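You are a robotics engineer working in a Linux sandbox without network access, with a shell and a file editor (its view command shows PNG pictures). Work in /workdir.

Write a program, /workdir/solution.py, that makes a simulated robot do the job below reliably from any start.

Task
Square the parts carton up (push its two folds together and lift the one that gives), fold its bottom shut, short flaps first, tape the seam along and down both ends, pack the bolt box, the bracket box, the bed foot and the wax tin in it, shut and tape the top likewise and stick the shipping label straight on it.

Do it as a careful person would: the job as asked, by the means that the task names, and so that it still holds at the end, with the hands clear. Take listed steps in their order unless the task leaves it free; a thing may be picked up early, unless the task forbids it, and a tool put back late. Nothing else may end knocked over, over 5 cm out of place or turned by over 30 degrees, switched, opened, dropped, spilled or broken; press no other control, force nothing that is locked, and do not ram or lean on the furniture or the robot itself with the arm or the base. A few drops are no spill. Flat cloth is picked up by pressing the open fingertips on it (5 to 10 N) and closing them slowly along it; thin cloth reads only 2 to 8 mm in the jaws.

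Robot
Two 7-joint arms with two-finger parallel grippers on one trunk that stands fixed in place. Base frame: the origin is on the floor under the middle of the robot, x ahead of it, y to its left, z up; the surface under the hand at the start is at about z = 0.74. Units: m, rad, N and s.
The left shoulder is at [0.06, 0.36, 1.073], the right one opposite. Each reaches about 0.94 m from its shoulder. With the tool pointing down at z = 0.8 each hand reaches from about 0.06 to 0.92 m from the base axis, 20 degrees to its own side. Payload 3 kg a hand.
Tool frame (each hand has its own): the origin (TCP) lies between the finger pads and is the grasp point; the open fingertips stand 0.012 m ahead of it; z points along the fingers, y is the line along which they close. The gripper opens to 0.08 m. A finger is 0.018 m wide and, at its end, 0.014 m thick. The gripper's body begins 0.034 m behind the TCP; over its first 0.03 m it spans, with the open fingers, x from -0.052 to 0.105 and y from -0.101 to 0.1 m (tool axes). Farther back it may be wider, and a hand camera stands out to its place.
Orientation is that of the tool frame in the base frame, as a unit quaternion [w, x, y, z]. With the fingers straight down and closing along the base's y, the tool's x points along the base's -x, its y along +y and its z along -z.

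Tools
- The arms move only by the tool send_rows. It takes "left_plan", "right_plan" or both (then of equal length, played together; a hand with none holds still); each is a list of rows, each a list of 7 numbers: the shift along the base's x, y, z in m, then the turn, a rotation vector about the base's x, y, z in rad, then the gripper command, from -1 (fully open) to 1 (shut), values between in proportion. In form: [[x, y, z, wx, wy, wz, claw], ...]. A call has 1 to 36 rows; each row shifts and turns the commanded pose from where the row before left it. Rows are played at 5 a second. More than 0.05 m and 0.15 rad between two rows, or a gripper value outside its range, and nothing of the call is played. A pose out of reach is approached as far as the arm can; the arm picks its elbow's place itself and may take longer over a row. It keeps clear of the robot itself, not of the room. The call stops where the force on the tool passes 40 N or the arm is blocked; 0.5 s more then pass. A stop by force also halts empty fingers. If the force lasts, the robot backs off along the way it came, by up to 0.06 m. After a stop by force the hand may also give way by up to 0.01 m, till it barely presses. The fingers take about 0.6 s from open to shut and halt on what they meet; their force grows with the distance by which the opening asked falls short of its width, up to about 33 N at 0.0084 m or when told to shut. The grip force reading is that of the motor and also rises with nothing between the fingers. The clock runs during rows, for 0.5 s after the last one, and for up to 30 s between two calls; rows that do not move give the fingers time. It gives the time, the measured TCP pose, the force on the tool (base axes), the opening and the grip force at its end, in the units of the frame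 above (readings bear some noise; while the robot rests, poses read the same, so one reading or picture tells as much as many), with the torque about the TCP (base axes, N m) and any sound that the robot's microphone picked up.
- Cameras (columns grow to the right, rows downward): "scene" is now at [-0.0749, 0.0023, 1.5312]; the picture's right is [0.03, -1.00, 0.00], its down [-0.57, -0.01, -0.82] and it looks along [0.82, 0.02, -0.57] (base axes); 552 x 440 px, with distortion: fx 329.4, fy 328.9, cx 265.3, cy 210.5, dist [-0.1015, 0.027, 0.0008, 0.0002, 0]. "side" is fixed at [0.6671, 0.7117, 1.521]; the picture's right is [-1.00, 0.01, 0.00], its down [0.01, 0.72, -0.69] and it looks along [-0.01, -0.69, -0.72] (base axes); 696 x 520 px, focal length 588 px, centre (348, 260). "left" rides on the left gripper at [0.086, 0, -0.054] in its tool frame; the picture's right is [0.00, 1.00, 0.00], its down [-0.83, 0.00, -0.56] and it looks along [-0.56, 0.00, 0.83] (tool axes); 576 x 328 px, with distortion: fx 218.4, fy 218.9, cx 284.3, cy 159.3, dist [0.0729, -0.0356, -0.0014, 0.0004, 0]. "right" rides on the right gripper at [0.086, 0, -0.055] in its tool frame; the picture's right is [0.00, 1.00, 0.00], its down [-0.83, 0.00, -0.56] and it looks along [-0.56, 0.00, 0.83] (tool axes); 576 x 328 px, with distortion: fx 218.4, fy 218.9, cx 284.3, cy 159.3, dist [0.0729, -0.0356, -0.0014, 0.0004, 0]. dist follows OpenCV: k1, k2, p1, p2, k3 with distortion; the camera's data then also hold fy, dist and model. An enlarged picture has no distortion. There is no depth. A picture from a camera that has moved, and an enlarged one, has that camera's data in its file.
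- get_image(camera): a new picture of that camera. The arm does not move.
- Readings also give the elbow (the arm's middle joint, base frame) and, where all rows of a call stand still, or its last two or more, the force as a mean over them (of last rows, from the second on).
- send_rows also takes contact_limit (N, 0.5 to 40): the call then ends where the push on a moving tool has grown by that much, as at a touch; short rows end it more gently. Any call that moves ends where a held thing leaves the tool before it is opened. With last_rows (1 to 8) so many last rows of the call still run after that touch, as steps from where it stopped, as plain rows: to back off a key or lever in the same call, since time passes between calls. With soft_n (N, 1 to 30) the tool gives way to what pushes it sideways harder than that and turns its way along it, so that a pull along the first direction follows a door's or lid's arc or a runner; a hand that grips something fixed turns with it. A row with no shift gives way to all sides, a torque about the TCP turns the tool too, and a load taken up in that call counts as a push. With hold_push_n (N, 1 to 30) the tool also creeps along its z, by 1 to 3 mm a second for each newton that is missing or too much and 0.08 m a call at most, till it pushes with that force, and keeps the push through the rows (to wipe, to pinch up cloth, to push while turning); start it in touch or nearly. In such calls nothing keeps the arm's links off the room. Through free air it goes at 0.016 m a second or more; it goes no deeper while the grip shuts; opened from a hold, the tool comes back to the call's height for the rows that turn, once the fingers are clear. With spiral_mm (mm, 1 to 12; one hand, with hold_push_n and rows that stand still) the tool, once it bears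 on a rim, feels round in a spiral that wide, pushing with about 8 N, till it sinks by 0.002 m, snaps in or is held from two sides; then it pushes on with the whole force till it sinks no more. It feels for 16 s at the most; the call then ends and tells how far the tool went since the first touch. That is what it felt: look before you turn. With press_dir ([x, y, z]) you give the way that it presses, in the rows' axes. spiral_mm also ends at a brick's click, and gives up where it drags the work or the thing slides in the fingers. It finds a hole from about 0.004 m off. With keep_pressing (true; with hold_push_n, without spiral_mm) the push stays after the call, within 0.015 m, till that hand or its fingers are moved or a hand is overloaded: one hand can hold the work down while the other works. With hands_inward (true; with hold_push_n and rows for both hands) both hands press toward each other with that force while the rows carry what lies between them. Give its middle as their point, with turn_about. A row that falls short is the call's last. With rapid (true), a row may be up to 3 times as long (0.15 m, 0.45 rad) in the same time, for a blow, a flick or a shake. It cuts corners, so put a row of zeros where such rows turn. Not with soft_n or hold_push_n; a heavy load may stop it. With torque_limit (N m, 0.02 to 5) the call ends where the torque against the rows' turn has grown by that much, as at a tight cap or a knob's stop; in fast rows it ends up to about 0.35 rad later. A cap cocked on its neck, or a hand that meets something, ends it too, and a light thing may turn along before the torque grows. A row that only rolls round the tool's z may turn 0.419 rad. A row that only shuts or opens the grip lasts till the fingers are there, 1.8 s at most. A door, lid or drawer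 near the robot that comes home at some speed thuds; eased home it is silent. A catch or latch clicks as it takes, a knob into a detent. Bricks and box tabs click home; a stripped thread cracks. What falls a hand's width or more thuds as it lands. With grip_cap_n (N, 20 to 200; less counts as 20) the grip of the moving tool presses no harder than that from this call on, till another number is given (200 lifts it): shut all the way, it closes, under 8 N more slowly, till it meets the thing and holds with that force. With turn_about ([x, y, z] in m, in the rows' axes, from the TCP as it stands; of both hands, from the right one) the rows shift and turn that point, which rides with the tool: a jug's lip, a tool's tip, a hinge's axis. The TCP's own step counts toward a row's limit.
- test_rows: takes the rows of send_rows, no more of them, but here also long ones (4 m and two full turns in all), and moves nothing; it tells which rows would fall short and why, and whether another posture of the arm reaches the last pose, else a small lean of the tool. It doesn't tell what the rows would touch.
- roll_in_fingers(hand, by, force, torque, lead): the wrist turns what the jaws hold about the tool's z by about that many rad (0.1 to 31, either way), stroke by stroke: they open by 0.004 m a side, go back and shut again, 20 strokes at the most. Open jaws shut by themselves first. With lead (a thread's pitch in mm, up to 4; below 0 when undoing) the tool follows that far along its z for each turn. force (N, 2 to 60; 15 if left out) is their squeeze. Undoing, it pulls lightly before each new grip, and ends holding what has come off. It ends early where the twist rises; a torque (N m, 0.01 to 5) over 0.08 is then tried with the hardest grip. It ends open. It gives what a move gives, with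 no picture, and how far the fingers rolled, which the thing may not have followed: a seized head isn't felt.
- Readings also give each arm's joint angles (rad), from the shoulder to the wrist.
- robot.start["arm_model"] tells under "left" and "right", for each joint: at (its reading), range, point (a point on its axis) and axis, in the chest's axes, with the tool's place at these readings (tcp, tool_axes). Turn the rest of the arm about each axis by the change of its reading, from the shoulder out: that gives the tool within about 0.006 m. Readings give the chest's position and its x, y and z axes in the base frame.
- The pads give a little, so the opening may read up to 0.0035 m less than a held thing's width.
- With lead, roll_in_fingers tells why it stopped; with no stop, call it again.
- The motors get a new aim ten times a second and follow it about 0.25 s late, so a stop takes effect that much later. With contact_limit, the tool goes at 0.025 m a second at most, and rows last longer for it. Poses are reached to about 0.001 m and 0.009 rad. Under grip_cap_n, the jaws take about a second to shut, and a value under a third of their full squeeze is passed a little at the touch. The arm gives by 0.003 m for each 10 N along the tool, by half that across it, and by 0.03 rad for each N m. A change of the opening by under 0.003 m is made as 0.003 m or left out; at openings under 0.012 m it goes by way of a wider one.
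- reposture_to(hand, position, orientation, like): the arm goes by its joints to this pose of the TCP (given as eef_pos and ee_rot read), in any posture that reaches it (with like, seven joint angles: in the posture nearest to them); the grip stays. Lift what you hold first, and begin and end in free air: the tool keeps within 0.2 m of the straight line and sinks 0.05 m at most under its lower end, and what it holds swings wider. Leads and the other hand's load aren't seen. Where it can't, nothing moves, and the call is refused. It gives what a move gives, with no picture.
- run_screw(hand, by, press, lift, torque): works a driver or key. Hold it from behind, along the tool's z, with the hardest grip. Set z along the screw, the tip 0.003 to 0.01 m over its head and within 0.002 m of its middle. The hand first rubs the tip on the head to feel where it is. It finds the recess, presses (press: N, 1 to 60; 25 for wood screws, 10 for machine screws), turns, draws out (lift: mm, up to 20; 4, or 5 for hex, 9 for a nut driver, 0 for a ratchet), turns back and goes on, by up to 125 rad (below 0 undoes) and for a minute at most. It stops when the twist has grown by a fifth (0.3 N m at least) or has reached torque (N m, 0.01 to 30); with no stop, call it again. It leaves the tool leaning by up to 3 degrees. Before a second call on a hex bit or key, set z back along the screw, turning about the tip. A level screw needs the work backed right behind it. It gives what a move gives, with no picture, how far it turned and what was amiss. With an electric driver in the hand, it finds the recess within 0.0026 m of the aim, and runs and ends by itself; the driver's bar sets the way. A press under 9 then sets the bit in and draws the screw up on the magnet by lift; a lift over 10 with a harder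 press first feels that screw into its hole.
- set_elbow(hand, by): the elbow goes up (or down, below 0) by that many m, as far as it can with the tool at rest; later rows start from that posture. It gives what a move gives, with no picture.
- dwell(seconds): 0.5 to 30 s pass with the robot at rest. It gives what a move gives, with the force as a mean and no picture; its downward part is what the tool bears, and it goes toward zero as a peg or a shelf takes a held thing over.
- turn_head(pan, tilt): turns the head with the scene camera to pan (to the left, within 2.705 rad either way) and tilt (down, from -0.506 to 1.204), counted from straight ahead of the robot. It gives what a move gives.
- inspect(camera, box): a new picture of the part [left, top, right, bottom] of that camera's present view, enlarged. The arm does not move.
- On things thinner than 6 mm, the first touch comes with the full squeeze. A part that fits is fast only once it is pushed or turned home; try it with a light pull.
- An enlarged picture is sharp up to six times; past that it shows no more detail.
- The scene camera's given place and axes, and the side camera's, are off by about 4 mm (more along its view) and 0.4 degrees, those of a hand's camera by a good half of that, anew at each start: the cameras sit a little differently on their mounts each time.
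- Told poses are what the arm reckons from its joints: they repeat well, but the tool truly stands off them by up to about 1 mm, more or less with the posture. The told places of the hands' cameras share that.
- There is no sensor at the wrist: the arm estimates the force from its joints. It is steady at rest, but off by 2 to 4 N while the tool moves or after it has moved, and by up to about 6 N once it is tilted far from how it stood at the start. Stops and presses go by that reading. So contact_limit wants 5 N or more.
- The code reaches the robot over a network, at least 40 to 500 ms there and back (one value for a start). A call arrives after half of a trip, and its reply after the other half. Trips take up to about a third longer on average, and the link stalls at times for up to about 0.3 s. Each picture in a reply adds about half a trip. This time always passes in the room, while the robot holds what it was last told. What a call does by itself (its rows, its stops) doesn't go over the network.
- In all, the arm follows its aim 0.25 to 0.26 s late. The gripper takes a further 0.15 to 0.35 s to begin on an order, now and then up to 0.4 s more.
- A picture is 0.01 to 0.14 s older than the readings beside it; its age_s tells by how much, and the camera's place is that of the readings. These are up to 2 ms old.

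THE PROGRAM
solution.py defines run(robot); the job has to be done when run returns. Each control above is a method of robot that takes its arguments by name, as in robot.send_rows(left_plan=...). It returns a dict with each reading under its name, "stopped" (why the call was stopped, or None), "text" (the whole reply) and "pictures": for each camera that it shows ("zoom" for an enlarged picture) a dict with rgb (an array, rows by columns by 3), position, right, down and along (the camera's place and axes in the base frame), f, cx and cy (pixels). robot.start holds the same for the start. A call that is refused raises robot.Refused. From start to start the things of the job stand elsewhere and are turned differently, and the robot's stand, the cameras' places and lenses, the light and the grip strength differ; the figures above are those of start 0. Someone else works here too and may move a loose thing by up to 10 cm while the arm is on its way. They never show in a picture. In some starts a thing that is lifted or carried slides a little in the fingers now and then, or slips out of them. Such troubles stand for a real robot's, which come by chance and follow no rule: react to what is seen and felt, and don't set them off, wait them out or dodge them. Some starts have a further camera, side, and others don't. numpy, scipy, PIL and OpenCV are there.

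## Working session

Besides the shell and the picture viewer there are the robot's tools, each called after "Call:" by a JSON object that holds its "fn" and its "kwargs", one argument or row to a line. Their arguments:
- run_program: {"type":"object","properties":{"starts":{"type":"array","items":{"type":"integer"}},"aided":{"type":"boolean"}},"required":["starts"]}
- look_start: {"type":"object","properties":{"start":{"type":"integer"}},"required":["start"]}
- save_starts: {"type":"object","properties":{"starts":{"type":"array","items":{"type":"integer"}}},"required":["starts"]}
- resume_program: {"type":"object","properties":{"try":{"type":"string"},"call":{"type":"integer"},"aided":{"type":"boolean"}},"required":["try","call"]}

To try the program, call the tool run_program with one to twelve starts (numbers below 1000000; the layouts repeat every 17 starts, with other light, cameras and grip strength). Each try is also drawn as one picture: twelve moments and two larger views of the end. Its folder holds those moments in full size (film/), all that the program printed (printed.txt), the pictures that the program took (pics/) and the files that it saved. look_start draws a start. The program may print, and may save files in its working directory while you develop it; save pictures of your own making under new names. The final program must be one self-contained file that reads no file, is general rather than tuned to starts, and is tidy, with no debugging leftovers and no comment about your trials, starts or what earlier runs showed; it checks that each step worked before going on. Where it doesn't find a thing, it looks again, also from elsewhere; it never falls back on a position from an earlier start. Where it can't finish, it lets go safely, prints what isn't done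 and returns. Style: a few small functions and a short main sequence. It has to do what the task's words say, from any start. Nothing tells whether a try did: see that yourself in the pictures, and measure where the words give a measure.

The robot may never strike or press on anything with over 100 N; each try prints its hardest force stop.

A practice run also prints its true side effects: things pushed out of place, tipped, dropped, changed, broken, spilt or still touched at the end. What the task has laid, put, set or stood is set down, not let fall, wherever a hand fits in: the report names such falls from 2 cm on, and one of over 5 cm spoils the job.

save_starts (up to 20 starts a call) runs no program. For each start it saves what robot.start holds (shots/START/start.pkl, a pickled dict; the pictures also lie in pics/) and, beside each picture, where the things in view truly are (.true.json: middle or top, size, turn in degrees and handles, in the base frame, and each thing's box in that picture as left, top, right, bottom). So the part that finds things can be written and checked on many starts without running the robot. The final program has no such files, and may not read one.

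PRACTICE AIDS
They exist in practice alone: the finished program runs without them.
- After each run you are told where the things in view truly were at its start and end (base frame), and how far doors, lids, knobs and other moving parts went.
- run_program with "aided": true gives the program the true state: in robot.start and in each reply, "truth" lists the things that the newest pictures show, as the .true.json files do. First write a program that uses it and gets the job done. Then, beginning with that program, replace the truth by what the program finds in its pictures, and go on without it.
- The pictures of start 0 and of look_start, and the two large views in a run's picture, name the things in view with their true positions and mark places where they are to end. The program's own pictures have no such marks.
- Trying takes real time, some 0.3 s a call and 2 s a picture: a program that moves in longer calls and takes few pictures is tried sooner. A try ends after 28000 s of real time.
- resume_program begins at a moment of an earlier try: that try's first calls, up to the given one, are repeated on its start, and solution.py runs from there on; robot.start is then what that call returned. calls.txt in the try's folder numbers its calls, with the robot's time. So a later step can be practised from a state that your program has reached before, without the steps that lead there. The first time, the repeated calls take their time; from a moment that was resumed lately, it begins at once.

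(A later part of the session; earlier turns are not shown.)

```bash
cd /workdir/dev; wc -l src/*.py; cat src/10_core.py src/15_things.py
```

```text
  285 src/10_core.py
  102 src/15_things.py
  244 src/20_vision.py
  189 src/30_carton.py
  151 src/40_tape.py
  158 src/50_pack.py
   74 src/55_fallen.py
   54 src/60_label.py
  282 src/70_job.py
  162 src/90_dev.py
 1701 total
"""Squares up, tapes, packs, shuts and labels the parts carton.

Lengths are in metres and angles in degrees. Places on a thing are given
"along" and "across" it, heights in the base frame.
"""
from collections import namedtuple
from contextlib import suppress
from dataclasses import dataclass, replace
from functools import partial
from itertools import product
from operator import itemgetter

import cv2
import numpy as np
from scipy.spatial.transform import Rotation

SIDE = {"left": 1, "right": -1}
BOTH = tuple(SIDE)
TABLE = 0.74
OPEN, SHUT = 0.08, 0.0
TIP = (0, 0, 0.012)                      # the fingertips, in the tool frame
X, Y, Z = np.eye(3)

CARD = 0.0035
HALF_L, HALF_W = 0.1118, 0.0768          # the carton's middle to the middle of its walls
WALL, FLAP = 0.101, 0.077
FLAT_L, FLAT_W = 0.185, 0.127            # half sizes of the flat carton
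UPSIDE_DOWN = TABLE + WALL + FLAP        # height of the upper creases, standing on open flaps
UPRIGHT = TABLE + WALL + CARD            # the same, standing on the shut bottom
SPREAD = -65                             # how far the long flaps stay spread for packing
CREASE_TIME = 2.0                        # seconds for which a crease is held bent


class Snag(Exception):
    """A move did not go as planned; the step may be tried again."""


class Failed(Exception):
    """The job cannot be carried on."""


# ---------------------------------------------------------------- geometry

Pose = namedtuple("Pose", "p R gap", defaults=[None])


def sin(angle):
    return np.sin(np.radians(angle))


def cos(angle):
    return np.cos(np.radians(angle))


def wrap(angle, period=360):
    return (angle + period / 2) % period - period / 2


def spin(axis, angle):
    return Rotation.from_rotvec(axis * np.radians(angle)).as_matrix()


def tool(yaw=0, pitch=0, roll=0):
    """The fingers' orientation: down at zero, closing along y, the camera toward the robot."""
    return spin(Z, yaw) @ spin(Y, pitch) @ spin(X, roll) @ np.diag([-1.0, 1, -1])


def at(point, R, local=TIP, gap=None):
    """The pose that brings the tool's own point `local` to `point`."""
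    return Pose(np.asarray(point, float) - R @ local, R, gap)


def shifted(pose, shift, gap=None):
    return Pose(pose.p + shift, pose.R, pose.gap if gap is None else gap)


@dataclass
class Place:
    """Where a thing stands on the table."""
    x: float
    y: float
    yaw: float = 0.0

    def point(self, along=0.0, across=0.0, z=TABLE):
        return np.array([self.x, self.y, z]) + spin(Z, self.yaw) @ [along, across, 0]

    def toward(self, goal, share):
        return Place(*(a + (b - a) * share for a, b in
                       ((self.x, goal.x), (self.y, goal.y), (self.yaw, goal.yaw))))

    def near(self, other, distance, angle=360, period=180):
        return (np.hypot(self.x - other.x, self.y - other.y) < distance
                and abs(wrap(self.yaw - other.yaw, period)) < angle)

    def facing(self, yaw):
        """The same place for a thing whose ends are alike, its yaw within 90 of `yaw`."""
        return replace(self, yaw=yaw + wrap(self.yaw - yaw, 180))


def carried(pose, start, goal):
    """The pose that goes along with a thing that is moved from `start` to `goal`."""
    turn = spin(Z, goal.yaw - start.yaw)
    return Pose(goal.point() + turn @ (pose.p - start.point()), turn @ pose.R, pose.gap)


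@dataclass
class Lying(Place):
    """The carton on its side. Its short walls lie flat at 0 and stand square at 90."""
    opening: float = 0.0

    def flat(self):
        """Where its middle would be if it fell flat."""
        return Place(*self.point(-HALF_W * (1 - cos(self.opening)))[:2], self.yaw)


@dataclass
class Carton(Place):
    """The standing carton. Its upper flaps stand up at 0 and lie shut at 90."""
    rim: float = UPRIGHT
    long_flaps: float = 0.0
    short_flaps: float = 0.0
    skew: float = 0.0


SPOT = Place(0.66, 0.04, -45)            # where, and at which heading, the carton is worked on


# ---------------------------------------------------------------- the arms

SHOULDER = {hand: np.array([0.06, side * 0.36, 1.073]) for hand, side in SIDE.items()}
HOME = {hand: Pose(np.array([0.58, SPOT.y + side * 0.22, 1.21]), tool(), OPEN)
        for hand, side in SIDE.items()}
HOME_JOINTS = {"left": [0.09, -0.1, 0.1, 1.83, 0, 1.41, 0.18],
               "right": [0.16, -0.04, 0.17, 1.76, 0, 1.42, 0.33]}


def wrist_yaw(hand, R):
    """The tool's yaw, counted within the range through which that wrist can turn."""
    _, _, z, w = Rotation.from_matrix(R @ tool()).as_quat()
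    middle = -65 * SIDE[hand]
    return middle + wrap(np.degrees(2 * np.arctan2(z, w)) - middle)


def wrist(hand, pose):
    """Where the wrist's centre comes to lie."""
    joint = pose.p - 0.207 * pose.R[:, 2]
    toward = pose.R[:, :2] @ pose.R[:, :2].T @ (SHOULDER[hand] - joint)
    return joint + 0.088 * toward / np.linalg.norm(toward)


def reach_left(hand, pose):
    return 0.715 - np.linalg.norm(wrist(hand, pose) - SHOULDER[hand])


def claw(gap):
    return float(1 - 2 * gap / OPEN)


class Rig:
    """The two arms, moved through absolute poses."""

    def __init__(self, robot):
        self.robot = robot
        self.state = robot.start
        self.aim = {hand: self.pose(hand)._replace(gap=OPEN) for hand in SIDE}

    def pose(self, hand):
        w, x, y, z = self.state[hand + "_ee_rot"]
        return Pose(np.array(self.state[hand + "_eef_pos"]),
                    Rotation.from_quat([x, y, z, w]).as_matrix())

    def gap(self, hand):
        return self.state[hand + "_finger_gap"]

    def settle(self, hands):
        """Takes the measured poses as the commanded ones."""
        for hand in hands:
            self.aim[hand] = self.pose(hand)._replace(gap=self.aim[hand].gap)

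    def move(self, speed=0.048, turn=0.14, rows=1, **paths):
        """Takes the named hands through their poses together, at `speed` m and `turn` rad a row."""
        paths = {hand: [path] if isinstance(path, Pose) else path for hand, path in paths.items()}
        plans = {hand: [] for hand in paths}
        for k in range(max(map(len, paths.values()))):
            steps = {}
            for hand, path in paths.items():
                last, goal = self.aim[hand], path[min(k, len(path) - 1)]
                steps[hand] = np.r_[goal.p - last.p, Rotation.from_matrix(goal.R @ last.R.T).as_rotvec()]
                self.aim[hand] = goal._replace(gap=last.gap if goal.gap is None else goal.gap)
            count = int(np.ceil(max(max(np.linalg.norm(s[:3]) / speed, np.linalg.norm(s[3:]) / turn, rows)
                                    for s in steps.values()) - 1e-6))
            for hand, step in steps.items():
                plans[hand] += [[*(step / count).tolist(), claw(self.aim[hand].gap)]] * count
        for k in range(0, max(map(len, plans.values())), 36):
            self.state = self.robot.send_rows(**{hand + "_plan": plan[k:k + 36] for hand, plan in plans.items()})
            if self.state["stopped"]:
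                self.settle(paths)
                raise Snag(self.state["stopped"])
        if any(np.linalg.norm(self.pose(hand).p - self.aim[hand].p) > 0.025 for hand in paths):
            self.settle(paths)
            raise Snag("a hand fell short of its aim")

    def both(self, path, **pace):
        """Moves both hands through path(side), the side being 1 for the left and -1 for the right."""
        self.move(left=path(1), right=path(-1), **pace)

    def grip(self, hand, gap):
        self.move(rows=4, **{hand: self.aim[hand]._replace(gap=gap)})

    def wait(self, seconds):
        self.state = self.robot.dwell(seconds=seconds)

    def travel(self, clear=1.0, **goals):
        """Goes up to the height `clear`, over, turning the way that the wrist allows, and down."""
        paths = {}
        for hand, goal in goals.items():
            start = self.aim[hand]
            yaws = wrist_yaw(hand, start.R), wrist_yaw(hand, goal.R)
            upright = spin(Z, -yaws[0]) @ start.R
            lean = Rotation.from_matrix(spin(Z, -yaws[1]) @ goal.R @ upright.T).as_rotvec()
            ends = [np.r_[p[:2], max(p[2], clear)] for p in (start.p, goal.p)]
            over = [Pose(ends[0] + (ends[1] - ends[0]) * share,
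                         spin(Z, np.interp(share, (0, 1), yaws))
                         @ Rotation.from_rotvec(lean * share).as_matrix() @ upright,
                         goal.gap if share else None) for share in np.linspace(0, 1, 5)]
            paths[hand] = [shifted(pose, min(reach_left(hand, pose) - spare, 0) * X)
                           for pose, spare in zip(over, (0.025, 0.045, 0.045, 0.045, 0.025))] + [goal]
        self.move(**paths)

    def reposture(self, hand, pose, joints):
        x, y, z, w = Rotation.from_matrix(pose.R).as_quat().tolist()
        self.state = self.robot.reposture_to(hand=hand, position=pose.p.tolist(),
                                             orientation=[w, x, y, z], like=list(joints))
        self.settle([hand])

    def lower_elbow(self, hand, height):
        excess = self.state[hand + "_elbow"][2] - height
        if excess > 0.01:
            self.state = self.robot.set_elbow(hand=hand, by=-float(excess))

    def home(self, hands=BOTH):
        """Brings empty hands to where their cameras overlook the table, the arms unwound."""
        try:
            self.travel(**{hand: HOME[hand] for hand in hands})
        except Snag:
            if self.state["stopped"]:
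                raise
        for hand in hands:
            wound = np.abs(np.subtract(self.state[hand + "_joint angles"], HOME_JOINTS[hand])).max() > 0.7
            if wound or np.linalg.norm(self.pose(hand).p - HOME[hand].p) > 0.02:
                self.reposture(hand, HOME[hand], HOME_JOINTS[hand])

    def holds(self, hand):
        return self.aim[hand].gap == SHUT and self.gap(hand) > 0.002

    def set_down(self, hands, lowest=TABLE, force=6):
        """Lowers the hands till what they hold touches something, but no deeper than to `lowest`."""
        step = float(lowest - min(self.aim[hand].p[2] for hand in hands)) / 12
        self.state = self.robot.send_rows(contact_limit=force, **{
            hand + "_plan": [[0, 0, step, 0, 0, 0, claw(self.aim[hand].gap)]] * 12 for hand in hands})
        self.settle(hands)

    def back_off(self, hands=BOTH):
        """Sets down what the hands hold, lets go and lifts them clear."""
        for hand in hands:
            with suppress(Snag, self.robot.Refused):
                if self.holds(hand):
                    self.set_down([hand])
                self.grip(hand, min(self.gap(hand) + 0.02, OPEN))
                back = shifted(self.aim[hand], -0.015 * self.aim[hand].R[:, 2])
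                self.move(speed=0.02, **{hand: [back, shifted(back, 0.08 * Z)]})

    def pictures(self, cameras):
        return [self.robot.get_image(camera=camera)["pictures"][camera] for camera in cameras]

    def press(self, hand, pose, give, direction=-Z):
        """Takes the hand on from `pose` till the arm gives by `give`; returns how far it went on."""
        depth = give
        for _ in range(8):
            self.move(speed=0.008, **{hand: shifted(pose, depth * direction)})
            missing = give - (self.aim[hand].p - self.pose(hand).p) @ direction
            if abs(missing) < 0.2 * give or depth > 0.024:
                break
            depth += missing
        return depth


# ---------------------------------------------------------------- the things of the job

Part = namedtuple("Part", "length width height along across round base", defaults=[0, 0, False, 0])
# A thing takes up its `parts`. It is known by its `coats`, (colours, corners) pairs of which the later cover the earlier.
Thing = namedtuple("Thing", "name parts coats headings", defaults=[[0]])


def corners(part, margin=0.0):
    """A part's corners, in the frame of its thing and with heights over the table."""
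    outline = [(cos(a), sin(a)) for a in range(0, 360, 20)] if part.round else product((-1, 1), repeat=2)
    return np.array([(part.along + u * (part.length / 2 + margin), part.across + v * (part.width / 2 + margin), z)
                     for u, v in outline for z in (part.base, part.height)])


def box_around(points):
    low, high = points.min(axis=0), points.max(axis=0)
    return Part(*(high - low)[:2], high[2], *(low + high)[:2] / 2, base=low[2])


def face(length, width, height, along=0, across=0, round=False):
    return corners(Part(length, width, height, along, across, round, base=height))


PRINT = ["white", "brown", "grey"]


def small_box(name, colour, length, width, height):
    body, sticker = Part(length, width, height), face(length - 0.008, width - 0.009, height)
    return Thing(name, [body], [([colour], corners(body)), (PRINT, sticker)], range(0, 180, 30))


BOLT_BOX = small_box("bolt box", "blue", 0.085, 0.048, 0.032)
BRACKET_BOX = small_box("bracket box", "green", 0.075, 0.052, 0.034)
BED_FOOT = Thing("bed foot", [Part(0.052, 0.052, 0.036, round=True)],
                 [(["brown"], corners(Part(0.049, 0.049, 0.035, round=True)))])
WAX_TIN = Thing("wax tin", [Part(0.053, 0.053, 0.025, round=True)], [(["red"], face(0.048, 0.048, 0.025, round=True))])
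ITEMS = BOLT_BOX, BRACKET_BOX, BED_FOOT, WAX_TIN

FEEDER = Thing("shipping label", [Part(0.12, 0.118, 0.075, 0, 0.03), Part(0.07, 0.105, 0.075)],
               [(["grey", "blue"], face(0.1, 0.09, 0.075, 0, 0.025)), (["white"], face(0.068, 0.105, 0.075))],
               range(-150, -29, 30))
STUCK_LABEL = Thing("label on the carton", [], [(["white"], face(0.105, 0.068, UPRIGHT + CARD - TABLE))], range(0, 180, 30))

ROLL = Part(0.106, 0.106, 0.056, 0.035, 0.009, True, base=0.008)
HANDLE = Part(0.13, 0.022, 0.045, -0.088, -0.018, base=0.013)
HEAD = Part(0.026, 0.026, 0.056, 0.142, -0.0505, True, base=0.008)
GUN_COATS = {"roll": (["orange"], corners(ROLL)),
             "hub": (["red"], face(0.074, 0.074, 0.056, ROLL.along, ROLL.across, True)),
             "core": (["red"], face(0.074, 0.074, 0.008, ROLL.along, ROLL.across, True)),
             "head": (["brown"], np.vstack([corners(HEAD), corners(Part(0, 0, 0.056, 0.076, 0.04, base=0.008))])),
             "handle": (["red"], corners(HANDLE)),
             "plate": (["grey", "white", "table"],
                       np.array([(-0.039, 0.022, 0), (0.062, 0.022, 0), (0.14, -0.052, 0), (-0.039, -0.035, 0)]))}


def tape_gun(turn, *showing):
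    """The gun as it lies after this turn, known by the coats that then show."""
    lowest = min((solid @ turn[2]).min() for _, solid in GUN_COATS.values())
    coats = {name: (colours, solid @ turn.T - lowest * Z) for name, (colours, solid) in GUN_COATS.items()}
    return Thing("red tape gun", [box_around(coats[name][1]) for name in ("roll", "head", "handle")],
                 [coats[name] for name in showing], range(-180, 180, 15))


def tumbled(item, turn):
    """The item after this turn, known by its own colour, within which print may show."""
    solid = (corners(item.parts[0]) - item.parts[0].height / 2 * Z) @ turn.T
    middle, own = -solid[:, 2].min() * Z, item.coats[0][0]
    return Thing(item.name, [box_around(middle + solid)],
                 [(own, middle + solid), (own + PRINT, middle + 0.7 * solid)], range(0, 180, 30))


def on_edge(thing):
    return thing.parts[0].height > thing.parts[0].width


GUN = tape_gun(np.eye(3), "roll", "hub", "handle")
GUN_ON_BACK = tape_gun(spin(X, 180), "roll", "core", "head", "handle", "plate")
GUN_ON_ROLLER = tape_gun(spin(Y, -6.5) @ spin(X, 90), "roll", "head", "handle")
GUN_ON_TREAD = tape_gun(spin(Y, -21) @ spin(X, -90), "roll", "head", "handle")
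BOX_TURNS = spin(X, 180), spin(X, 90), spin(X, 90) @ spin(Z, 90)
FALLEN = {GUN.name: [GUN_ON_BACK, GUN_ON_ROLLER, GUN_ON_TREAD],
          BOLT_BOX.name: [tumbled(BOLT_BOX, turn) for turn in BOX_TURNS],
          BRACKET_BOX.name: [tumbled(BRACKET_BOX, turn) for turn in BOX_TURNS],
          WAX_TIN.name: [WAX_TIN._replace(coats=[(["metal"], face(0.05, 0.05, 0.025, round=True))])]}


def carton_solids(carton):
    """The carton as convex sets of corners."""
    if isinstance(carton, Lying):
        shear, height = 0.075 * cos(carton.opening), 0.15 * sin(carton.opening) + 2 * CARD
        return [np.array([(u * 0.111 + lean, v * FLAT_W, z) for u, v in product((-1, 1), repeat=2)
                          for lean, z in ((shear, 0), (-shear, height))])]
    rim, length, width = carton.rim - TABLE, HALF_L + CARD / 2, HALF_W + CARD / 2
    solids = [corners(Part(2 * length, 2 * width, rim))]
    for side in 1, -1:
        solids.append([(u * HALF_L, side * (width - reach * sin(carton.long_flaps)), rim + reach * cos(carton.long_flaps))
                       for u, reach in product((-1, 1), (0, FLAP))])
        solids.append([(side * (length - reach * sin(carton.short_flaps)), v * (HALF_W - CARD),
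                        rim - CARD + reach * cos(carton.short_flaps)) for v, reach in product((-1, 1), (0, FLAP))])
    return [np.array(solid) for solid in solids]
```

```bash
cd /workdir/dev; cat src/20_vision.py
```

```text
# ---------------------------------------------------------------- seeing

FARTHEST = 1.005                         # no hand reaches a thing beyond this
GRID_STEP = 0.005
GRID = np.stack(np.meshgrid(np.arange(0.45, FARTHEST, GRID_STEP), np.arange(-0.7, 0.7, GRID_STEP), [TABLE],
                            indexing="ij"), -1)[:, :, 0]


def ramp(value, none, full):
    return np.clip((value - none) / (full - none), 0, 1)


def colour_shares(redder, bluer, lighter):
    """How much each pixel is of each colour, given the logarithms of how it differs from the table."""
    warm = ramp(redder, 0.12, 0.22)
    shares = {"red": ramp(redder, 0.42, 0.62) * ramp(bluer, -0.3, -0.2),
              "orange": warm * ramp(bluer, -0.36, -0.46),
              "white": ramp(lighter, -0.05, 0.2) * ramp(bluer, 0.02, 0.1) * ramp(redder, 0.35, 0.25),
              "blue": ramp(bluer - redder, 0.1, 0.25),
              "green": ramp(redder, -0.05, -0.14) * ramp(bluer, 0.05, -0.05),
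              "grey": ramp(redder, 0.04, 0.09) * ramp(redder, 0.26, 0.2) * ramp(bluer, -0.14, -0.06) * ramp(lighter, -0.1, -0.3)}
    shares["table"] = np.clip(1 - warm - sum(shares.values()), 0, 1)
    shares["brown"] = np.clip(warm - shares["red"] - shares["white"], 0, 1)
    shares["metal"] = ramp(redder, 0.04, 0.08) * ramp(redder, 0.32, 0.26) * ramp(bluer, -0.08, -0.02)
    return shares


class Picture:
    """A picture from a hand's camera, without its distortion and in logarithms of its colours."""

    def __init__(self, picture):
        self.position = np.array(picture["position"])
        lens = np.array([[picture["f"], 0, picture["cx"]], [0, picture["fy"], picture["cy"]], [0, 0, 1]])
        self.matrix = lens @ [picture["right"], picture["down"], picture["along"]]
        rgb = cv2.undistort(picture["rgb"], lens, np.array(picture["dist"], float))
        self.filled = rgb.max(axis=2) > 0
        self.channels = cv2.split(np.log(cv2.GaussianBlur(rgb.astype(np.float32), (0, 0), 0.6) + 8))

    def project(self, points):
        image = (points - self.position) @ self.matrix.T
        return image[..., :2] / np.maximum(image[..., 2:], 0.01)

    def sample(self, image, points):
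        return cv2.remap(image, self.project(points).astype(np.float32), None, cv2.INTER_LINEAR)

    def near_dark_lines(self):
        """1 on thin dark lines, falling to 0 at 40 pixels from them."""
        darker = cv2.morphologyEx(self.channels[0], cv2.MORPH_BLACKHAT, np.ones((13, 13)))
        lines = cv2.erode(np.uint8(darker > 0.5), np.ones((2, 2))) & self.filled
        return cv2.GaussianBlur(ramp(cv2.distanceTransform(1 - lines, cv2.DIST_L2, 5), 40, 0), (0, 0), 2)


class View(Picture):
    """A picture of the table, sorted into colours."""

    def __init__(self, picture):
        super().__init__(picture)
        red, green, blue = self.channels
        self.colour = np.dstack([red - green, blue - green, green])
        slope = np.hypot(*np.gradient(green))
        self.edges = cv2.GaussianBlur(ramp(slope, 0.01, 0.08), (0, 0), 1.5)

        rows, columns = np.indices(green.shape)
        rays = np.dstack([columns, rows, np.ones_like(rows)]) @ np.linalg.inv(self.matrix).T
        self.ground = (self.position + rays * (TABLE - self.position[2]) / np.minimum(rays[..., 2:], -1e-3))[..., :2]
        fingers = (rows > picture["cy"] + 0.27 * picture["f"]) & (np.abs(columns - picture["cx"]) > 0.3 * picture["f"])
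        usable = ~fingers & self.filled & (np.abs(self.ground - [0.85, 0]) < [0.45, 0.8]).all(axis=2)

        greenish = usable & (red - green < 0.04) & (blue - green < -0.08)
        if greenish.mean() < 0.02:
            raise Snag("the table is out of sight")
        self.colour -= np.median(self.colour[greenish], axis=0)
        self.shares = colour_shares(*cv2.split(self.colour))

        bare = usable & (self.shares["table"] > 0.9) & (self.colour[..., 2] > -0.6)
        self.outline = cv2.convexHull(cv2.findNonZero(cv2.erode(bare.astype(np.uint8), np.ones((7, 7)))))[:, 0]
        self.whole = np.ones_like(green)
        self.known = usable * cv2.fillConvexPoly(np.zeros_like(green), self.outline, 1)

    def paint(self, place, coats):
        """Fills the outline of each (corners, image) pair from its image; gives the patch and where it lies."""
        turn, origin, size = spin(Z, place.yaw).T, place.point(), self.known.shape[::-1]
        hulls = [cv2.convexHull((16 * self.project(origin + solid @ turn)).astype(np.int32))[:, 0] for solid, _ in coats]
        pixels = np.clip(np.vstack(hulls) // 16, 0, np.subtract(size, 2))
        (left, top), (right, bottom) = pixels.min(axis=0), pixels.max(axis=0) + 2
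        window = np.s_[top:bottom, left:right]
        patch = np.zeros_like(self.known[window])
        for hull, (_, image) in zip(hulls, coats):
            mask = cv2.fillConvexPoly(np.zeros(patch.shape, np.uint8), hull - 16 * np.int32([left, top]), 1, shift=4)
            cv2.copyTo(image[window], mask, patch)
        return patch, window

    def total(self, place, coats):
        return float(self.paint(place, coats)[0].sum())

    def along_edge(self, place, start, end):
        """The length, in pixels, over which an edge shows on this line."""
        points = place.point() + np.linspace(start, end, 25)[None] @ spin(Z, place.yaw).T
        return float(self.sample(self.edges, points)[0, 1:] @ np.linalg.norm(np.diff(self.project(points[0]), axis=0), axis=1))

    def evidence(self, colours, known):
        """For a thing of these colours: 1 where they show, -1 on the bare table, a little against on other things."""
        own = np.minimum(sum(self.shares[name] for name in colours), 1)
        return known * (1.3 * own - 0.7 * self.shares["table"] - 0.3)

    def likely_places(self, thing, known):
        """The few places at which all of the thing's colours show, with bare table around them."""
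        main = box_around(thing.coats[0][1])
        points, radius = GRID + main.height * Z, main.width / 2
        likely = np.minimum(disc_mean(self.sample(self.shares["table"], points), 3 * radius), 0.4)
        for colours, _ in thing.coats[:2]:
            likely *= disc_mean(self.sample(known * sum(self.shares[name] for name in colours), points), 1.2 * radius)
        peaks, least = [], 0.2 * likely.max()
        while len(peaks) < 3 and likely.max() > max(least, 1e-3):
            peaks.append(GRID.reshape(-1, 3)[likely.argmax()])
            likely[np.linalg.norm(GRID - peaks[-1], axis=2) < 3 * radius] = 0
        return [[Place(*Place(x, y, yaw).point(-main.along, -main.across)[:2], yaw) for yaw in thing.headings]
                for x, y, _ in peaks]

    def scoring(self, thing, known):
        """A function that sums up the evidence for the thing being at a place."""
        return partial(self.total, coats=[(solid, self.evidence(colours, known)) for colours, solid in thing.coats])

    def fit(self, thing, known, starts, expected):
        """The best place for the thing near these starts, and how well its `expected` pixels match: 1 at the most."""
        score = self.scoring(thing, known)
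        _, rough = max((climb(score, start, dict(x=0.008, y=0.008), 1) for start in starts), key=itemgetter(0))
        top, best = climb(score, rough, dict(x=0.006, y=0.006, yaw=6 * (len(thing.headings) > 1)))
        return best, top / max(self.total(best, [(solid, expected) for _, solid in thing.coats]), 50)

    def apart_from(self, others):
        """The known part of the picture without the `others`, which are (place, solids) pairs."""
        known = self.known.copy()
        for place, solids in others:
            patch, window = self.paint(place, [(solid, self.whole) for solid in solids])
            known[window] *= 1 - patch
        return cv2.erode(known, np.ones((5, 5)))

    def search(self, thing, known):
        """Fits the thing wherever it may be."""
        for starts in self.likely_places(thing, known):
            place, match = self.fit(thing, known, starts, self.whole)
            table, around = (self.total(place, [(corners(part, 0.015), image) for part in thing.parts]
                                        + [(corners(part), 0 * image) for part in thing.parts])
                             for image in (known * self.shares["table"], known))
            if place.point(thing.parts[0].along, thing.parts[0].across)[0] < FARTHEST:
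                yield place, match * min(table / (0.7 * around + 30), 1) ** 2


def climb(score, start, steps, rounds=4):
    """Changes the fields named in `steps`, by ever smaller steps, while the score rises."""
    best, top = start, score(start)
    for scale in 0.5 ** np.arange(rounds):
        before = -np.inf
        while top > before:
            before = top
            for (field, step), sign in product(steps.items(), (scale, -scale)):
                trial = replace(best, **{field: getattr(best, field) + sign * step})
                if (value := score(trial)) > top:
                    best, top = trial, value
    return top, best


def disc_mean(image, radius):
    reach = round(radius / GRID_STEP)
    disc = cv2.getStructuringElement(cv2.MORPH_ELLIPSE, (2 * reach + 1,) * 2).astype(np.float32)
    return cv2.filter2D(image, -1, disc / disc.sum(), borderType=cv2.BORDER_CONSTANT)


class Scene:
    """Finds things by fitting their silhouettes to the colours in some views."""

    def __init__(self, pictures):
        self.views = [View(picture) for picture in pictures]

    def inside_table(self, points):
        outline = cv2.convexHull(np.float32([view.ground[row, column] for view in self.views for column, row in view.outline]))
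        return np.array([cv2.pointPolygonTest(outline, point[:2], True) for point in points])

    def carton(self, shapes):
        """The carton, in the one of these shapes that fits best; flaps that are not shut may stand at any angle."""
        evidence = [view.evidence(["brown"], view.known) for view in self.views]

        def covered(carton, images=evidence):
            solids = carton_solids(carton)
            return sum(view.total(carton, [(solid, image) for solid in solids]) for view, image in zip(self.views, images))

        def score(carton):
            flaps = carton_solids(carton)[1:]
            return covered(carton) + 4 * sum(view.along_edge(carton, *flap[1::2]) for flap in flaps for view in self.views)

        brown = sum(view.sample(image, GRID) for view, image in zip(self.views, evidence))
        x, y, _ = GRID.reshape(-1, 3)[disc_mean(brown, 0.12).argmax()]
        fits = []
        for shape in shapes:
            _, centred = climb(covered, replace(shape, x=x, y=y), dict(x=0.02, y=0.02), 1)
            _, rough = max((climb(covered, replace(centred, yaw=yaw), dict(x=0.016, y=0.016, yaw=8), 3)
                            for yaw in range(0, 180, 30)), key=itemgetter(0))
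            bends = (dict(opening=8) if isinstance(shape, Lying) else
                     dict(long_flaps=16, short_flaps=16) if shape.long_flaps < 90 else {})
            fits.append(climb(score, rough, dict(x=0.006, y=0.006, yaw=3, **bends)))
        _, best = max(fits, key=itemgetter(0))
        if covered(best) > 0.6 * covered(best, [view.known for view in self.views]) > 2000:
            return best.facing(90 if isinstance(best, Lying) else SPOT.yaw)

    def thing(self, ways, others):
        """In which of these ways a thing lies, as all views have it, and where, as the nearer camera sees it."""
        views, found = [(view, view.apart_from(others)) for view in self.views], []
        for way in ways:
            fits = [(match - 0.5 * abs(place.y - view.position[1]), place)
                    for view, known in views for place, match in view.search(way, known) if match > 0.35]
            if fits:
                _, place = max(fits, key=itemgetter(0))
                evidence = sum(view.scoring(way, known)(place) for view, known in views)
                found.append((evidence * (1.25 if way is ways[0] else 1), way, place))
        return max(found, key=itemgetter(0))[1:] if found else None

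    def thing_near(self, thing, place):
        place, match = max((view.fit(thing, view.known, [place], 0.8 * view.known + 0.2) for view in self.views), key=itemgetter(1))
        return place if match > 0.35 else None

    def yellowing(self, carton, along, down=0.0):
        """How much yellower than the card on both sides the seam is there, or the end wall `down` from it."""
        points = np.array([[carton.point(along, across + offset, carton.rim + CARD - down) for offset in (-0.008, 0, 0.008)]
                           for across in (-0.055, 0, 0.055)])
        view = min(self.views, key=lambda view: np.linalg.norm(view.position - points[1, 1]))
        left, middle, right = np.median(view.sample(view.colour, points)[..., 1], axis=1)
        return min(left, right) - middle

    def tape_along(self, carton):
        """The share of the seam that is taped."""
        return np.mean([self.yellowing(carton, along) > 0.12 for along in np.linspace(-0.09, 0.09, 10)])

    def tape_down_ends(self, carton):
        return all(self.yellowing(carton, side * (HALF_L + CARD / 2), down) > 0.12
                   for side, down in product((1, -1), (0.025, 0.04)))

    def contents(self, carton):
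        """The colours, in each view, of the part of the carton in which the items are stacked."""
        points = np.array([[carton.point(along, across, TABLE + 0.04) for along in np.linspace(-0.03, 0.03, 13)]
                           for across in np.linspace(-0.07, 0.07, 29)])
        return np.array([view.sample(view.colour, points) for view in self.views])
```

```bash
cd /workdir/dev; cat src/30_carton.py src/40_tape.py
```

```text
# ---------------------------------------------------------------- squaring and turning the carton

def on_flat(flat, side, height, gap=SHUT):
    return at(flat.point(side * 0.13, 0.03, TABLE + height), tool(0, -10), gap=gap)


def slide_flat(rig, flat, goal):
    """Drags the flat carton to `goal` under a fingertip of each hand."""
    rig.both(lambda side: [on_flat(flat, side, 0.03), on_flat(flat, side, 0.0055)], speed=0.012)
    rig.both(lambda side: [on_flat(flat.toward(goal, share), side, 0.0055) for share in (0.33, 0.67, 1)], speed=0.02)
    rig.both(lambda side: on_flat(goal, side, 0.05))


def rising_fold(flat, angle, inward=0.0, up=0.0):
    """A point just under the right fold, when the short walls have risen to `angle`."""
    return flat.point(-FLAT_L + 0.15 * (1 - cos(angle)) + inward, 0,
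                      TABLE + 0.002 + 0.15 * max(sin(angle) - 0.04, 0) + up)


def break_open(rig, flat):
    """Pushes the folds together and lifts the right one till the flat carton has given."""
    def finger(side, angle, squeeze, up=0.0):
        point = rising_fold(flat, angle, squeeze, up) if side < 0 else flat.point(FLAT_L - squeeze, 0, TABLE + 0.002 + up)
        return at(point, tool(flat.yaw - 90), (0, -side * 0.014, 0.012), SHUT)

    rig.travel(**{hand: finger(side, 0, -0.014, 0.025) for hand, side in SIDE.items()})
    rig.both(lambda side: [finger(side, *step) for step in
                           ((0, -0.014), (0, 0.008), (5, 0.008), (5, 0.015), (9, 0.015), (15, 0.011), (22, 0.006), (30, 0.003))],
             speed=0.005)
    if (rig.pose("left").p - rig.aim["left"].p)[1] > 0.006:
        rig.both(lambda side: [finger(side, 0, 0.005), finger(side, 0, -0.01)], speed=0.008)
        raise Snag("the folds did not give")
    rig.both(lambda side: [finger(side, *step) for step in
                           ((34, 0.002), (20, -0.002), (8, -0.004), (8, -0.02), (8, -0.02, 0.06))], speed=0.015)


def square_up(rig, flat):
    """Lifts the right fold against the left hand and bends the creases past square."""
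    def backstop(outward, height=0.002):
        return at(flat.point(FLAT_L + outward, 0, TABLE + height), tool(flat.yaw - 180),
                  (-0.009, 0, 0.012), gap=0.05)

    def hook(angle, inward=0.0, up=0.0, lean=13):
        """The outer finger at the rising fold, the inner one over the panel that it carries."""
        return at(rising_fold(flat, angle, inward, up), tool(flat.yaw - 90, 0, lean), (0, -0.04, 0.012), OPEN)

    rig.travel(0.86, left=backstop(0.014, 0.03), right=hook(6, -0.014, 0.03))
    rig.move(left=backstop(0.014), right=hook(6, -0.014), speed=0.006)
    squeeze = {6: 0.007, 14: 0.006, 22: 0.005, 30: 0.003}
    rig.move(left=[backstop(-s) for s in squeeze.values()],
             right=[hook(angle, s) for angle, s in squeeze.items()], speed=0.007)
    angles = range(40, 91, 10)
    # From half way on, the rising wall leans on the left hand's body, which makes room.
    rig.move(left=[backstop(max(-0.002, 0.043 - 0.054 * cos(a) / sin(a))) for a in angles],
             right=[hook(a) for a in angles], speed=0.014)
    rig.move(right=hook(90, 0, 0.003, lean=1), speed=0.004)
    rig.move(left=[backstop(0.06, 0.03), backstop(0.16, 0.25)])
    rig.move(right=[hook(a, 0, 0.004, lean=0) for a in range(100, 141, 10)], speed=0.014)
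    rig.wait(CREASE_TIME)
    rig.move(right=[hook(a, 0, 0.017, lean=0) for a in range(140, 99, -10)] + [hook(90, 0, 0.06, lean=0)], speed=0.02)


def stand_up(rig, tube, spot):
    """Takes the lying tube by its upper flap and stands it on its far end."""
    def held(share, lift, back=0.0, gap=None):
        place, roll = tube.toward(spot.facing(90), share), 90 * share
        middle = place.point(z=TABLE + (WALL / 2 + FLAP) * sin(roll) + 0.0785 * cos(roll) + lift)
        grasp = [-0.112 - back, -HALF_W * cos(tube.opening), HALF_W]
        return Pose(middle + spin(Z, place.yaw - 90) @ spin(Y, roll) @ grasp,
                    tool(place.yaw - 180, 0, 90 - roll), gap)

    rig.reposture("left", held(0, 0.06, 0.08), [0.99, 0.4, -0.13, 2.48, -2.25, 1.36, 1.4])
    rig.move(left=[held(0, 0, 0.05, 0.052), held(0, 0)], speed=0.025)
    pinch_card(rig)
    rig.move(left=[held(share, 0.045) for share in (0, 0.25, 0.5, 0.75, 1)], speed=0.025, turn=0.11)
    rig.move(left=held(1, 0), speed=0.012)
    rig.grip("left", 0.05)
    rig.move(left=held(1, 0, 0.06))


def pinch_card(rig):
    rig.grip("left", SHUT)
    if not 0.5 * CARD < rig.gap("left") < 2 * CARD:
        raise Snag("missed the flap")


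def shift_by_flap(rig, carton, spot):
    """Brings the open carton to the work spot by its left long flap."""
    def held(share, lift=0.0, back=0.0, gap=None):
        place, reach = carton.toward(spot, share), FLAP - 0.016 + back
        return Pose(place.point(0, HALF_W - reach * sin(carton.long_flaps), carton.rim + reach * cos(carton.long_flaps) + lift),
                    tool(place.yaw, 0, np.clip(carton.long_flaps, -20, 20)), gap)

    rig.travel(1.06, left=held(0, back=0.05, gap=0.06))
    rig.move(left=held(0), speed=0.02)
    pinch_card(rig)
    rig.move(left=[held(share, 0.005) for share in (0, 0.25, 0.5, 0.75, 1)] + [held(1)], speed=0.03)
    rig.grip("left", 0.05)
    rig.move(left=held(1, back=0.05))


def turn_over(rig, carton, spot):
    """Clamps the carton between both hands and turns it end over end onto its taped bottom."""
    def clamp(side, z, share=0.0, angle=0, off=-0.004):
        place = carton.toward(Place(0.665, spot.y, 0), share)
        frame = spin(Z, place.yaw) @ spin(Y, angle)
        lean = (50 if angle < 90 else 25) * cos(angle)
        reach = HALF_W + CARD / 2 + 0.012 * cos(lean) + 0.009 * abs(sin(lean)) + off
        return Pose(place.point(z=z + 0.012 * abs(sin(lean))) + frame @ [-0.04, side * reach, 0],
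                    frame @ tool(-90 * side, lean - 90), OPEN)

    grasp = UPSIDE_DOWN - 0.058
    rest = UPRIGHT + UPSIDE_DOWN - WALL - grasp
    rig.travel(0.96, **{hand: clamp(side, grasp + 0.03, off=0.016) for hand, side in SIDE.items()})
    rig.both(lambda side: [clamp(side, grasp, off=0.012), clamp(side, grasp)], speed=0.008)
    try:
        rig.both(lambda side: [clamp(side, grasp + 0.02, share) for share in (0, 0.25, 0.5, 0.75, 1)]
                 + [clamp(side, 0.925, 1, angle) for angle in range(0, 151, 15)]
                 + [clamp(side, 0.89, 1, 165), clamp(side, rest + 0.025, 1, 180)], speed=0.025, turn=0.11)
    except Snag:
        rig.set_down(BOTH)
        raise
    rig.both(lambda side: [clamp(side, rest, 1, 180), clamp(side, rest, 1, 180, 0.015)], speed=0.008)
    rig.both(lambda side: clamp(side, rest + 0.1, 1, 180, 0.06))


# ---------------------------------------------------------------- the flaps

def on_short_flap(carton, side, inward, height):
    """The inner fingertip, `inward` of the short flap's crease and `height` over it."""
    lean = max(np.interp(inward, (-0.09, -0.03, 0.02), (16, 11, 0)), np.interp(height, (0.02, 0.055), (0, 6)))
    return at(carton.point(-side * (HALF_L - inward), 0, carton.rim - CARD + height),
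              tool(carton.yaw + 90 - 15 * side, -lean), (0, -side * 0.047, 0.012), OPEN)


def on_long_flap(carton, side, inward, height):
    """Both fingertips, `inward` of the long flap's crease and `height` over it."""
    lean = np.interp(inward, (-0.09, -0.02), (0, 22))
    return at(carton.point(0, side * (HALF_W - inward), carton.rim + height),
              tool(carton.yaw - 90 * side, -lean), gap=OPEN)


def bend_flaps(rig, finger, carton, path, way_out):
    """Takes both hands, mirrored, through (inward, height) points and lets the creases set."""
    rig.travel(**{hand: finger(carton, side, *path[0]) for hand, side in SIDE.items()})
    rig.both(lambda side: [finger(carton, side, *point) for point in path[1:]], speed=0.016)
    rig.wait(CREASE_TIME)
    rig.both(lambda side: [finger(carton, side, *point) for point in way_out], speed=0.025)


def behind_flap(angle):
    """Points that take a fingertip down outside a flap at `angle`, and raise a spread flap."""
    outside, top = FLAP * sin(min(angle, 0)) - 0.03, FLAP * cos(min(angle, 0))
    return ([(outside, top + 0.03), (outside, top - 0.032)]
            + [(0.06 * sin(a) - 0.009, 0.06 * cos(a) - 0.004) for a in range(-45, 0, 15) if a > angle])


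def fold_short_flaps(rig, carton):
    """Bends the short flaps well past level, so that they stay down."""
    bend_flaps(rig, on_short_flap, carton,
               behind_flap(carton.short_flaps)
               + [(-0.009, 0.06), (0.021, 0.053), (0.04, 0.029), (0.045, 0.002), (0.049, -0.017),
                  (0.037, -0.033), (0.027, -0.038), (0.02, -0.038)],
               [(0.037, -0.036), (0.042, 0.03)])


def fold_long_flaps(rig, carton):
    """Bends the long flaps down to level; they spring back half way."""
    bend_flaps(rig, on_long_flap, carton,
               behind_flap(carton.long_flaps)
               + [(-0.008, 0.063), (0.014, 0.061), (0.028, 0.052), (0.038, 0.039), (0.042, 0.026),
                  (0.042, 0.014), (0.04, 0.002)],
               [(0.036, 0.03), (0.02, 0.08)])


def spread_long_flaps(rig, carton):
    bend_flaps(rig, on_long_flap, carton,
               [(0.03, 0.11), (0.03, 0.055)]
               + [(0.055 * sin(a) + 0.008 * cos(a), 0.055 * cos(a) + 0.004) for a in range(0, -121, -20)],
               [(-0.045, 0.05), (-0.045, 0.09)])


def spread_short_flaps(rig, carton):
    bend_flaps(rig, on_short_flap, carton,
               [(0.025, 0.11), (0.025, 0.055)]
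               + [(0.055 * sin(a) + 0.008 * cos(a), 0.055 * cos(a)) for a in range(0, -76, -15)],
               [(-0.03, 0.05), (-0.02, 0.09)])


# ---------------------------------------------------------------- the tape gun

ROLLER = 0.012                           # its radius


@dataclass
class Hold:
    """How the gun sits in the right hand: its shifts, and how far its head has sagged."""
    along: float = 0.0
    across: float = 0.0
    up: float = 0.0
    sag: float = 0.0


def on_gun(gun, hold=Hold(), up=0.0, back=0.0, gap=None):
    """The right hand on the handle of the lying gun."""
    return at(gun.point(-0.036 - hold.along, -0.018, TABLE + 0.029 + up),
              tool(gun.yaw + 180, 23 + hold.sag), (0, 0, back), gap)


def roller_at(carton, hold, along, z, tilt, across=0.0):
    """The right hand with the gun's roller there and its handle tilted toward the robot."""
    frame = spin(Z, carton.yaw) @ spin(Y, -tilt)
    return Pose(carton.point(along, across, z) + frame @ [0.0325, 0, 0.178 + hold.along],
                frame @ tool(90, hold.sag - 67))


GUN_READY = roller_at(Place(0.76, -0.24, -25), Hold(), 0, 0.8, 15)
ELBOW_OUT = {"left": [-0.85, 0.6, 1.4, 2.0, -0.7, 0.95, 0.0],
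             "right": [-1.0, 1.1, 1.3, 1.9, -1.4, 0.85, -2.4]}


def see_hold(rig, start, **steps):
    """Measures the hold by the dark ring around the gun's hub, which lies right under the hand's camera."""
    rig.wait(1.0)
    picture, hand = Picture(*rig.pictures(["right"])), rig.pose("right")
    lines, angles = picture.near_dark_lines(), np.arange(95, 266, 5)
    ring = np.c_[ROLL.along + 0.0375 * cos(angles), ROLL.across + 0.0375 * sin(angles), TABLE + 0.056 + 0 * angles]

    def score(hold):
        grasp = on_gun(Place(0, 0), hold)
        points = hand.p + (ring + [0, hold.across, hold.up] - grasp.p) @ grasp.R @ hand.R.T
        return picture.sample(lines, points[None]).mean()

    match, hold = climb(score, start, steps, 6)
    if match < 0.85:
        raise Snag("the gun sits badly in the fingers")
    return hold


def reach_gun(rig, gun):
    rig.reposture("right", on_gun(gun, up=0.2), ELBOW_OUT["right"])
    rig.move(right=on_gun(gun, back=0.07, gap=OPEN))


def grip_handle(rig):
    rig.grip("right", SHUT)
    if not 0.016 < rig.gap("right") < 0.028:
        raise Snag("missed the gun's handle")


def grip_gun(rig, gun):
    rig.move(right=[on_gun(gun, back=0.05), on_gun(gun)], speed=0.015)
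    grip_handle(rig)
    return see_hold(rig, Hold(), along=0.003, across=0.003, up=0.003)


def swing_up(gun, hold):
    """Poses that raise the handle of the lifted gun while its head stays low over the table."""
    flat = on_gun(gun, hold, up=0.045)
    turn = Rotation.from_matrix(GUN_READY.R @ flat.R.T).as_rotvec()
    return [Pose(flat.p + (GUN_READY.p - flat.p) * [share, share, sin(90 * share)],
                 Rotation.from_rotvec(turn * share).as_matrix() @ flat.R) for share in np.linspace(0, 1, 7)]


def lift_gun(rig, gun, hold):
    rig.move(right=swing_up(gun, hold), speed=0.02, turn=0.1)
    return see_hold(rig, hold, along=0.003, sag=2)


def on_both_flaps(carton, height, across=0.0):
    return at(carton.point(-0.075, across, carton.rim + height), tool(carton.yaw, -12), gap=OPEN)


def hold_shut(rig, carton):
    rig.reposture("left", on_both_flaps(carton, 0.15), ELBOW_OUT["left"])
    rig.move(left=on_both_flaps(carton, 0.07))
    rig.move(left=on_both_flaps(carton, 0.008), speed=0.014)
    rig.press("left", on_both_flaps(carton, 0.006), 0.011)


def facing_end(carton, side):
    """A hand whose camera sees the end wall on its side."""
    return Pose(carton.point(-side * HALF_L, 0, carton.rim + 0.15) + [-0.02, side * 0.15, 0], tool(-90 * side), OPEN)


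def lay_tape(rig, carton, hold):
    """Runs a strip up the far end, along the seam and down the near end, and cuts it.

    The left hand holds the flaps shut ahead of the roller, then steadies the carton from the side.
    The right elbow is kept out to the side, so that the wrist never has to bend backward.
    """
    def roller(along, height, tilt, across=0.0):
        return roller_at(carton, hold, along, carton.rim + height, tilt, across)

    def feel_end(side, guess, height, tilt):
        """Presses the roller on an end wall; returns where along the carton that wall lies."""
        start = guess + side * (ROLLER + 0.004)
        depth = rig.press("right", roller(start, height, tilt), 0.004, -side * spin(Z, carton.yaw) @ X)
        return start - side * (depth + pressed)

    def on_rim(height, outward=0.0, lean=60):
        return at(carton.point(-0.06, HALF_W - 0.018 + outward, carton.rim + height),
                  tool(carton.yaw + 105, lean), (-0.009, 0, 0.012), gap=0.05)

    length, pressed, down, elbow = 2 * HALF_L + CARD, ROLLER - 0.007, -0.058, carton.rim + 0.2
    rig.lower_elbow("right", elbow)
    rig.move(right=roller(length / 2 + 0.04, down, -50), speed=0.02, turn=0.1)
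    far = feel_end(1, length / 2, down, -50)
    rig.move(right=roller(far + pressed, -0.002, -50), speed=0.007)
    for step in (far + 0.006, 0.011, -34), (far + 0.001, 0.017, -19), (far - 0.006, 0.017, -3):
        rig.move(right=roller(*step), speed=0.007, turn=0.1)
        rig.lower_elbow("right", elbow)
    top = ROLLER - rig.press("right", roller(far - 0.006, ROLLER, -3), 0.0055)
    rig.move(right=roller(0.04, top, -3), speed=0.01)

    rig.move(left=[on_both_flaps(carton, 0.04), on_both_flaps(carton, 0.05, 0.13), on_rim(0.04, 0.05, 40), on_rim(0.02)])
    rig.lower_elbow("left", carton.rim + 0.25)
    rig.press("left", on_rim(0.003), 0.011)
    near = far - length
    rig.move(right=roller(near + 0.004, top, -3), speed=0.012)
    rig.move(right=[roller(near - 0.012, ROLLER, -3), roller(near - 0.02, ROLLER, 15), roller(near - 0.02, -0.005, 70)],
             speed=0.007)
    wall = feel_end(-1, near, -0.005, 70) - pressed
    rig.move(right=roller(wall, down, 70), speed=0.007)
    rig.move(right=[roller(wall, down, 45), roller(wall - 0.002, down, 25)], turn=0.08)
    rig.move(right=roller(wall - 0.038, down, 20), speed=0.01)


def put_gun_back(rig, carton, rest, hold):
    """Brings the gun back over the carton and then low over the table."""
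    over, beyond = (roller_at(carton, hold, along, carton.rim + 0.045, 15, across)
                    for along, across in ((0.03, -0.08), (0.12, -0.12)))
    rig.move(right=[shifted(rig.aim["right"], (over.p - rig.aim["right"].p) * Z), over], speed=0.03)
    rig.lower_elbow("right", carton.rim + 0.22)
    rig.move(right=[beyond, *swing_up(rest, hold)[::-1]], speed=0.03, turn=0.1)
    rig.move(right=on_gun(rest, hold), speed=0.008)
    rig.grip("right", 0.06)
    rig.move(right=[on_gun(rest, hold, back=0.07), on_gun(rest, up=0.2)], speed=0.03)
```

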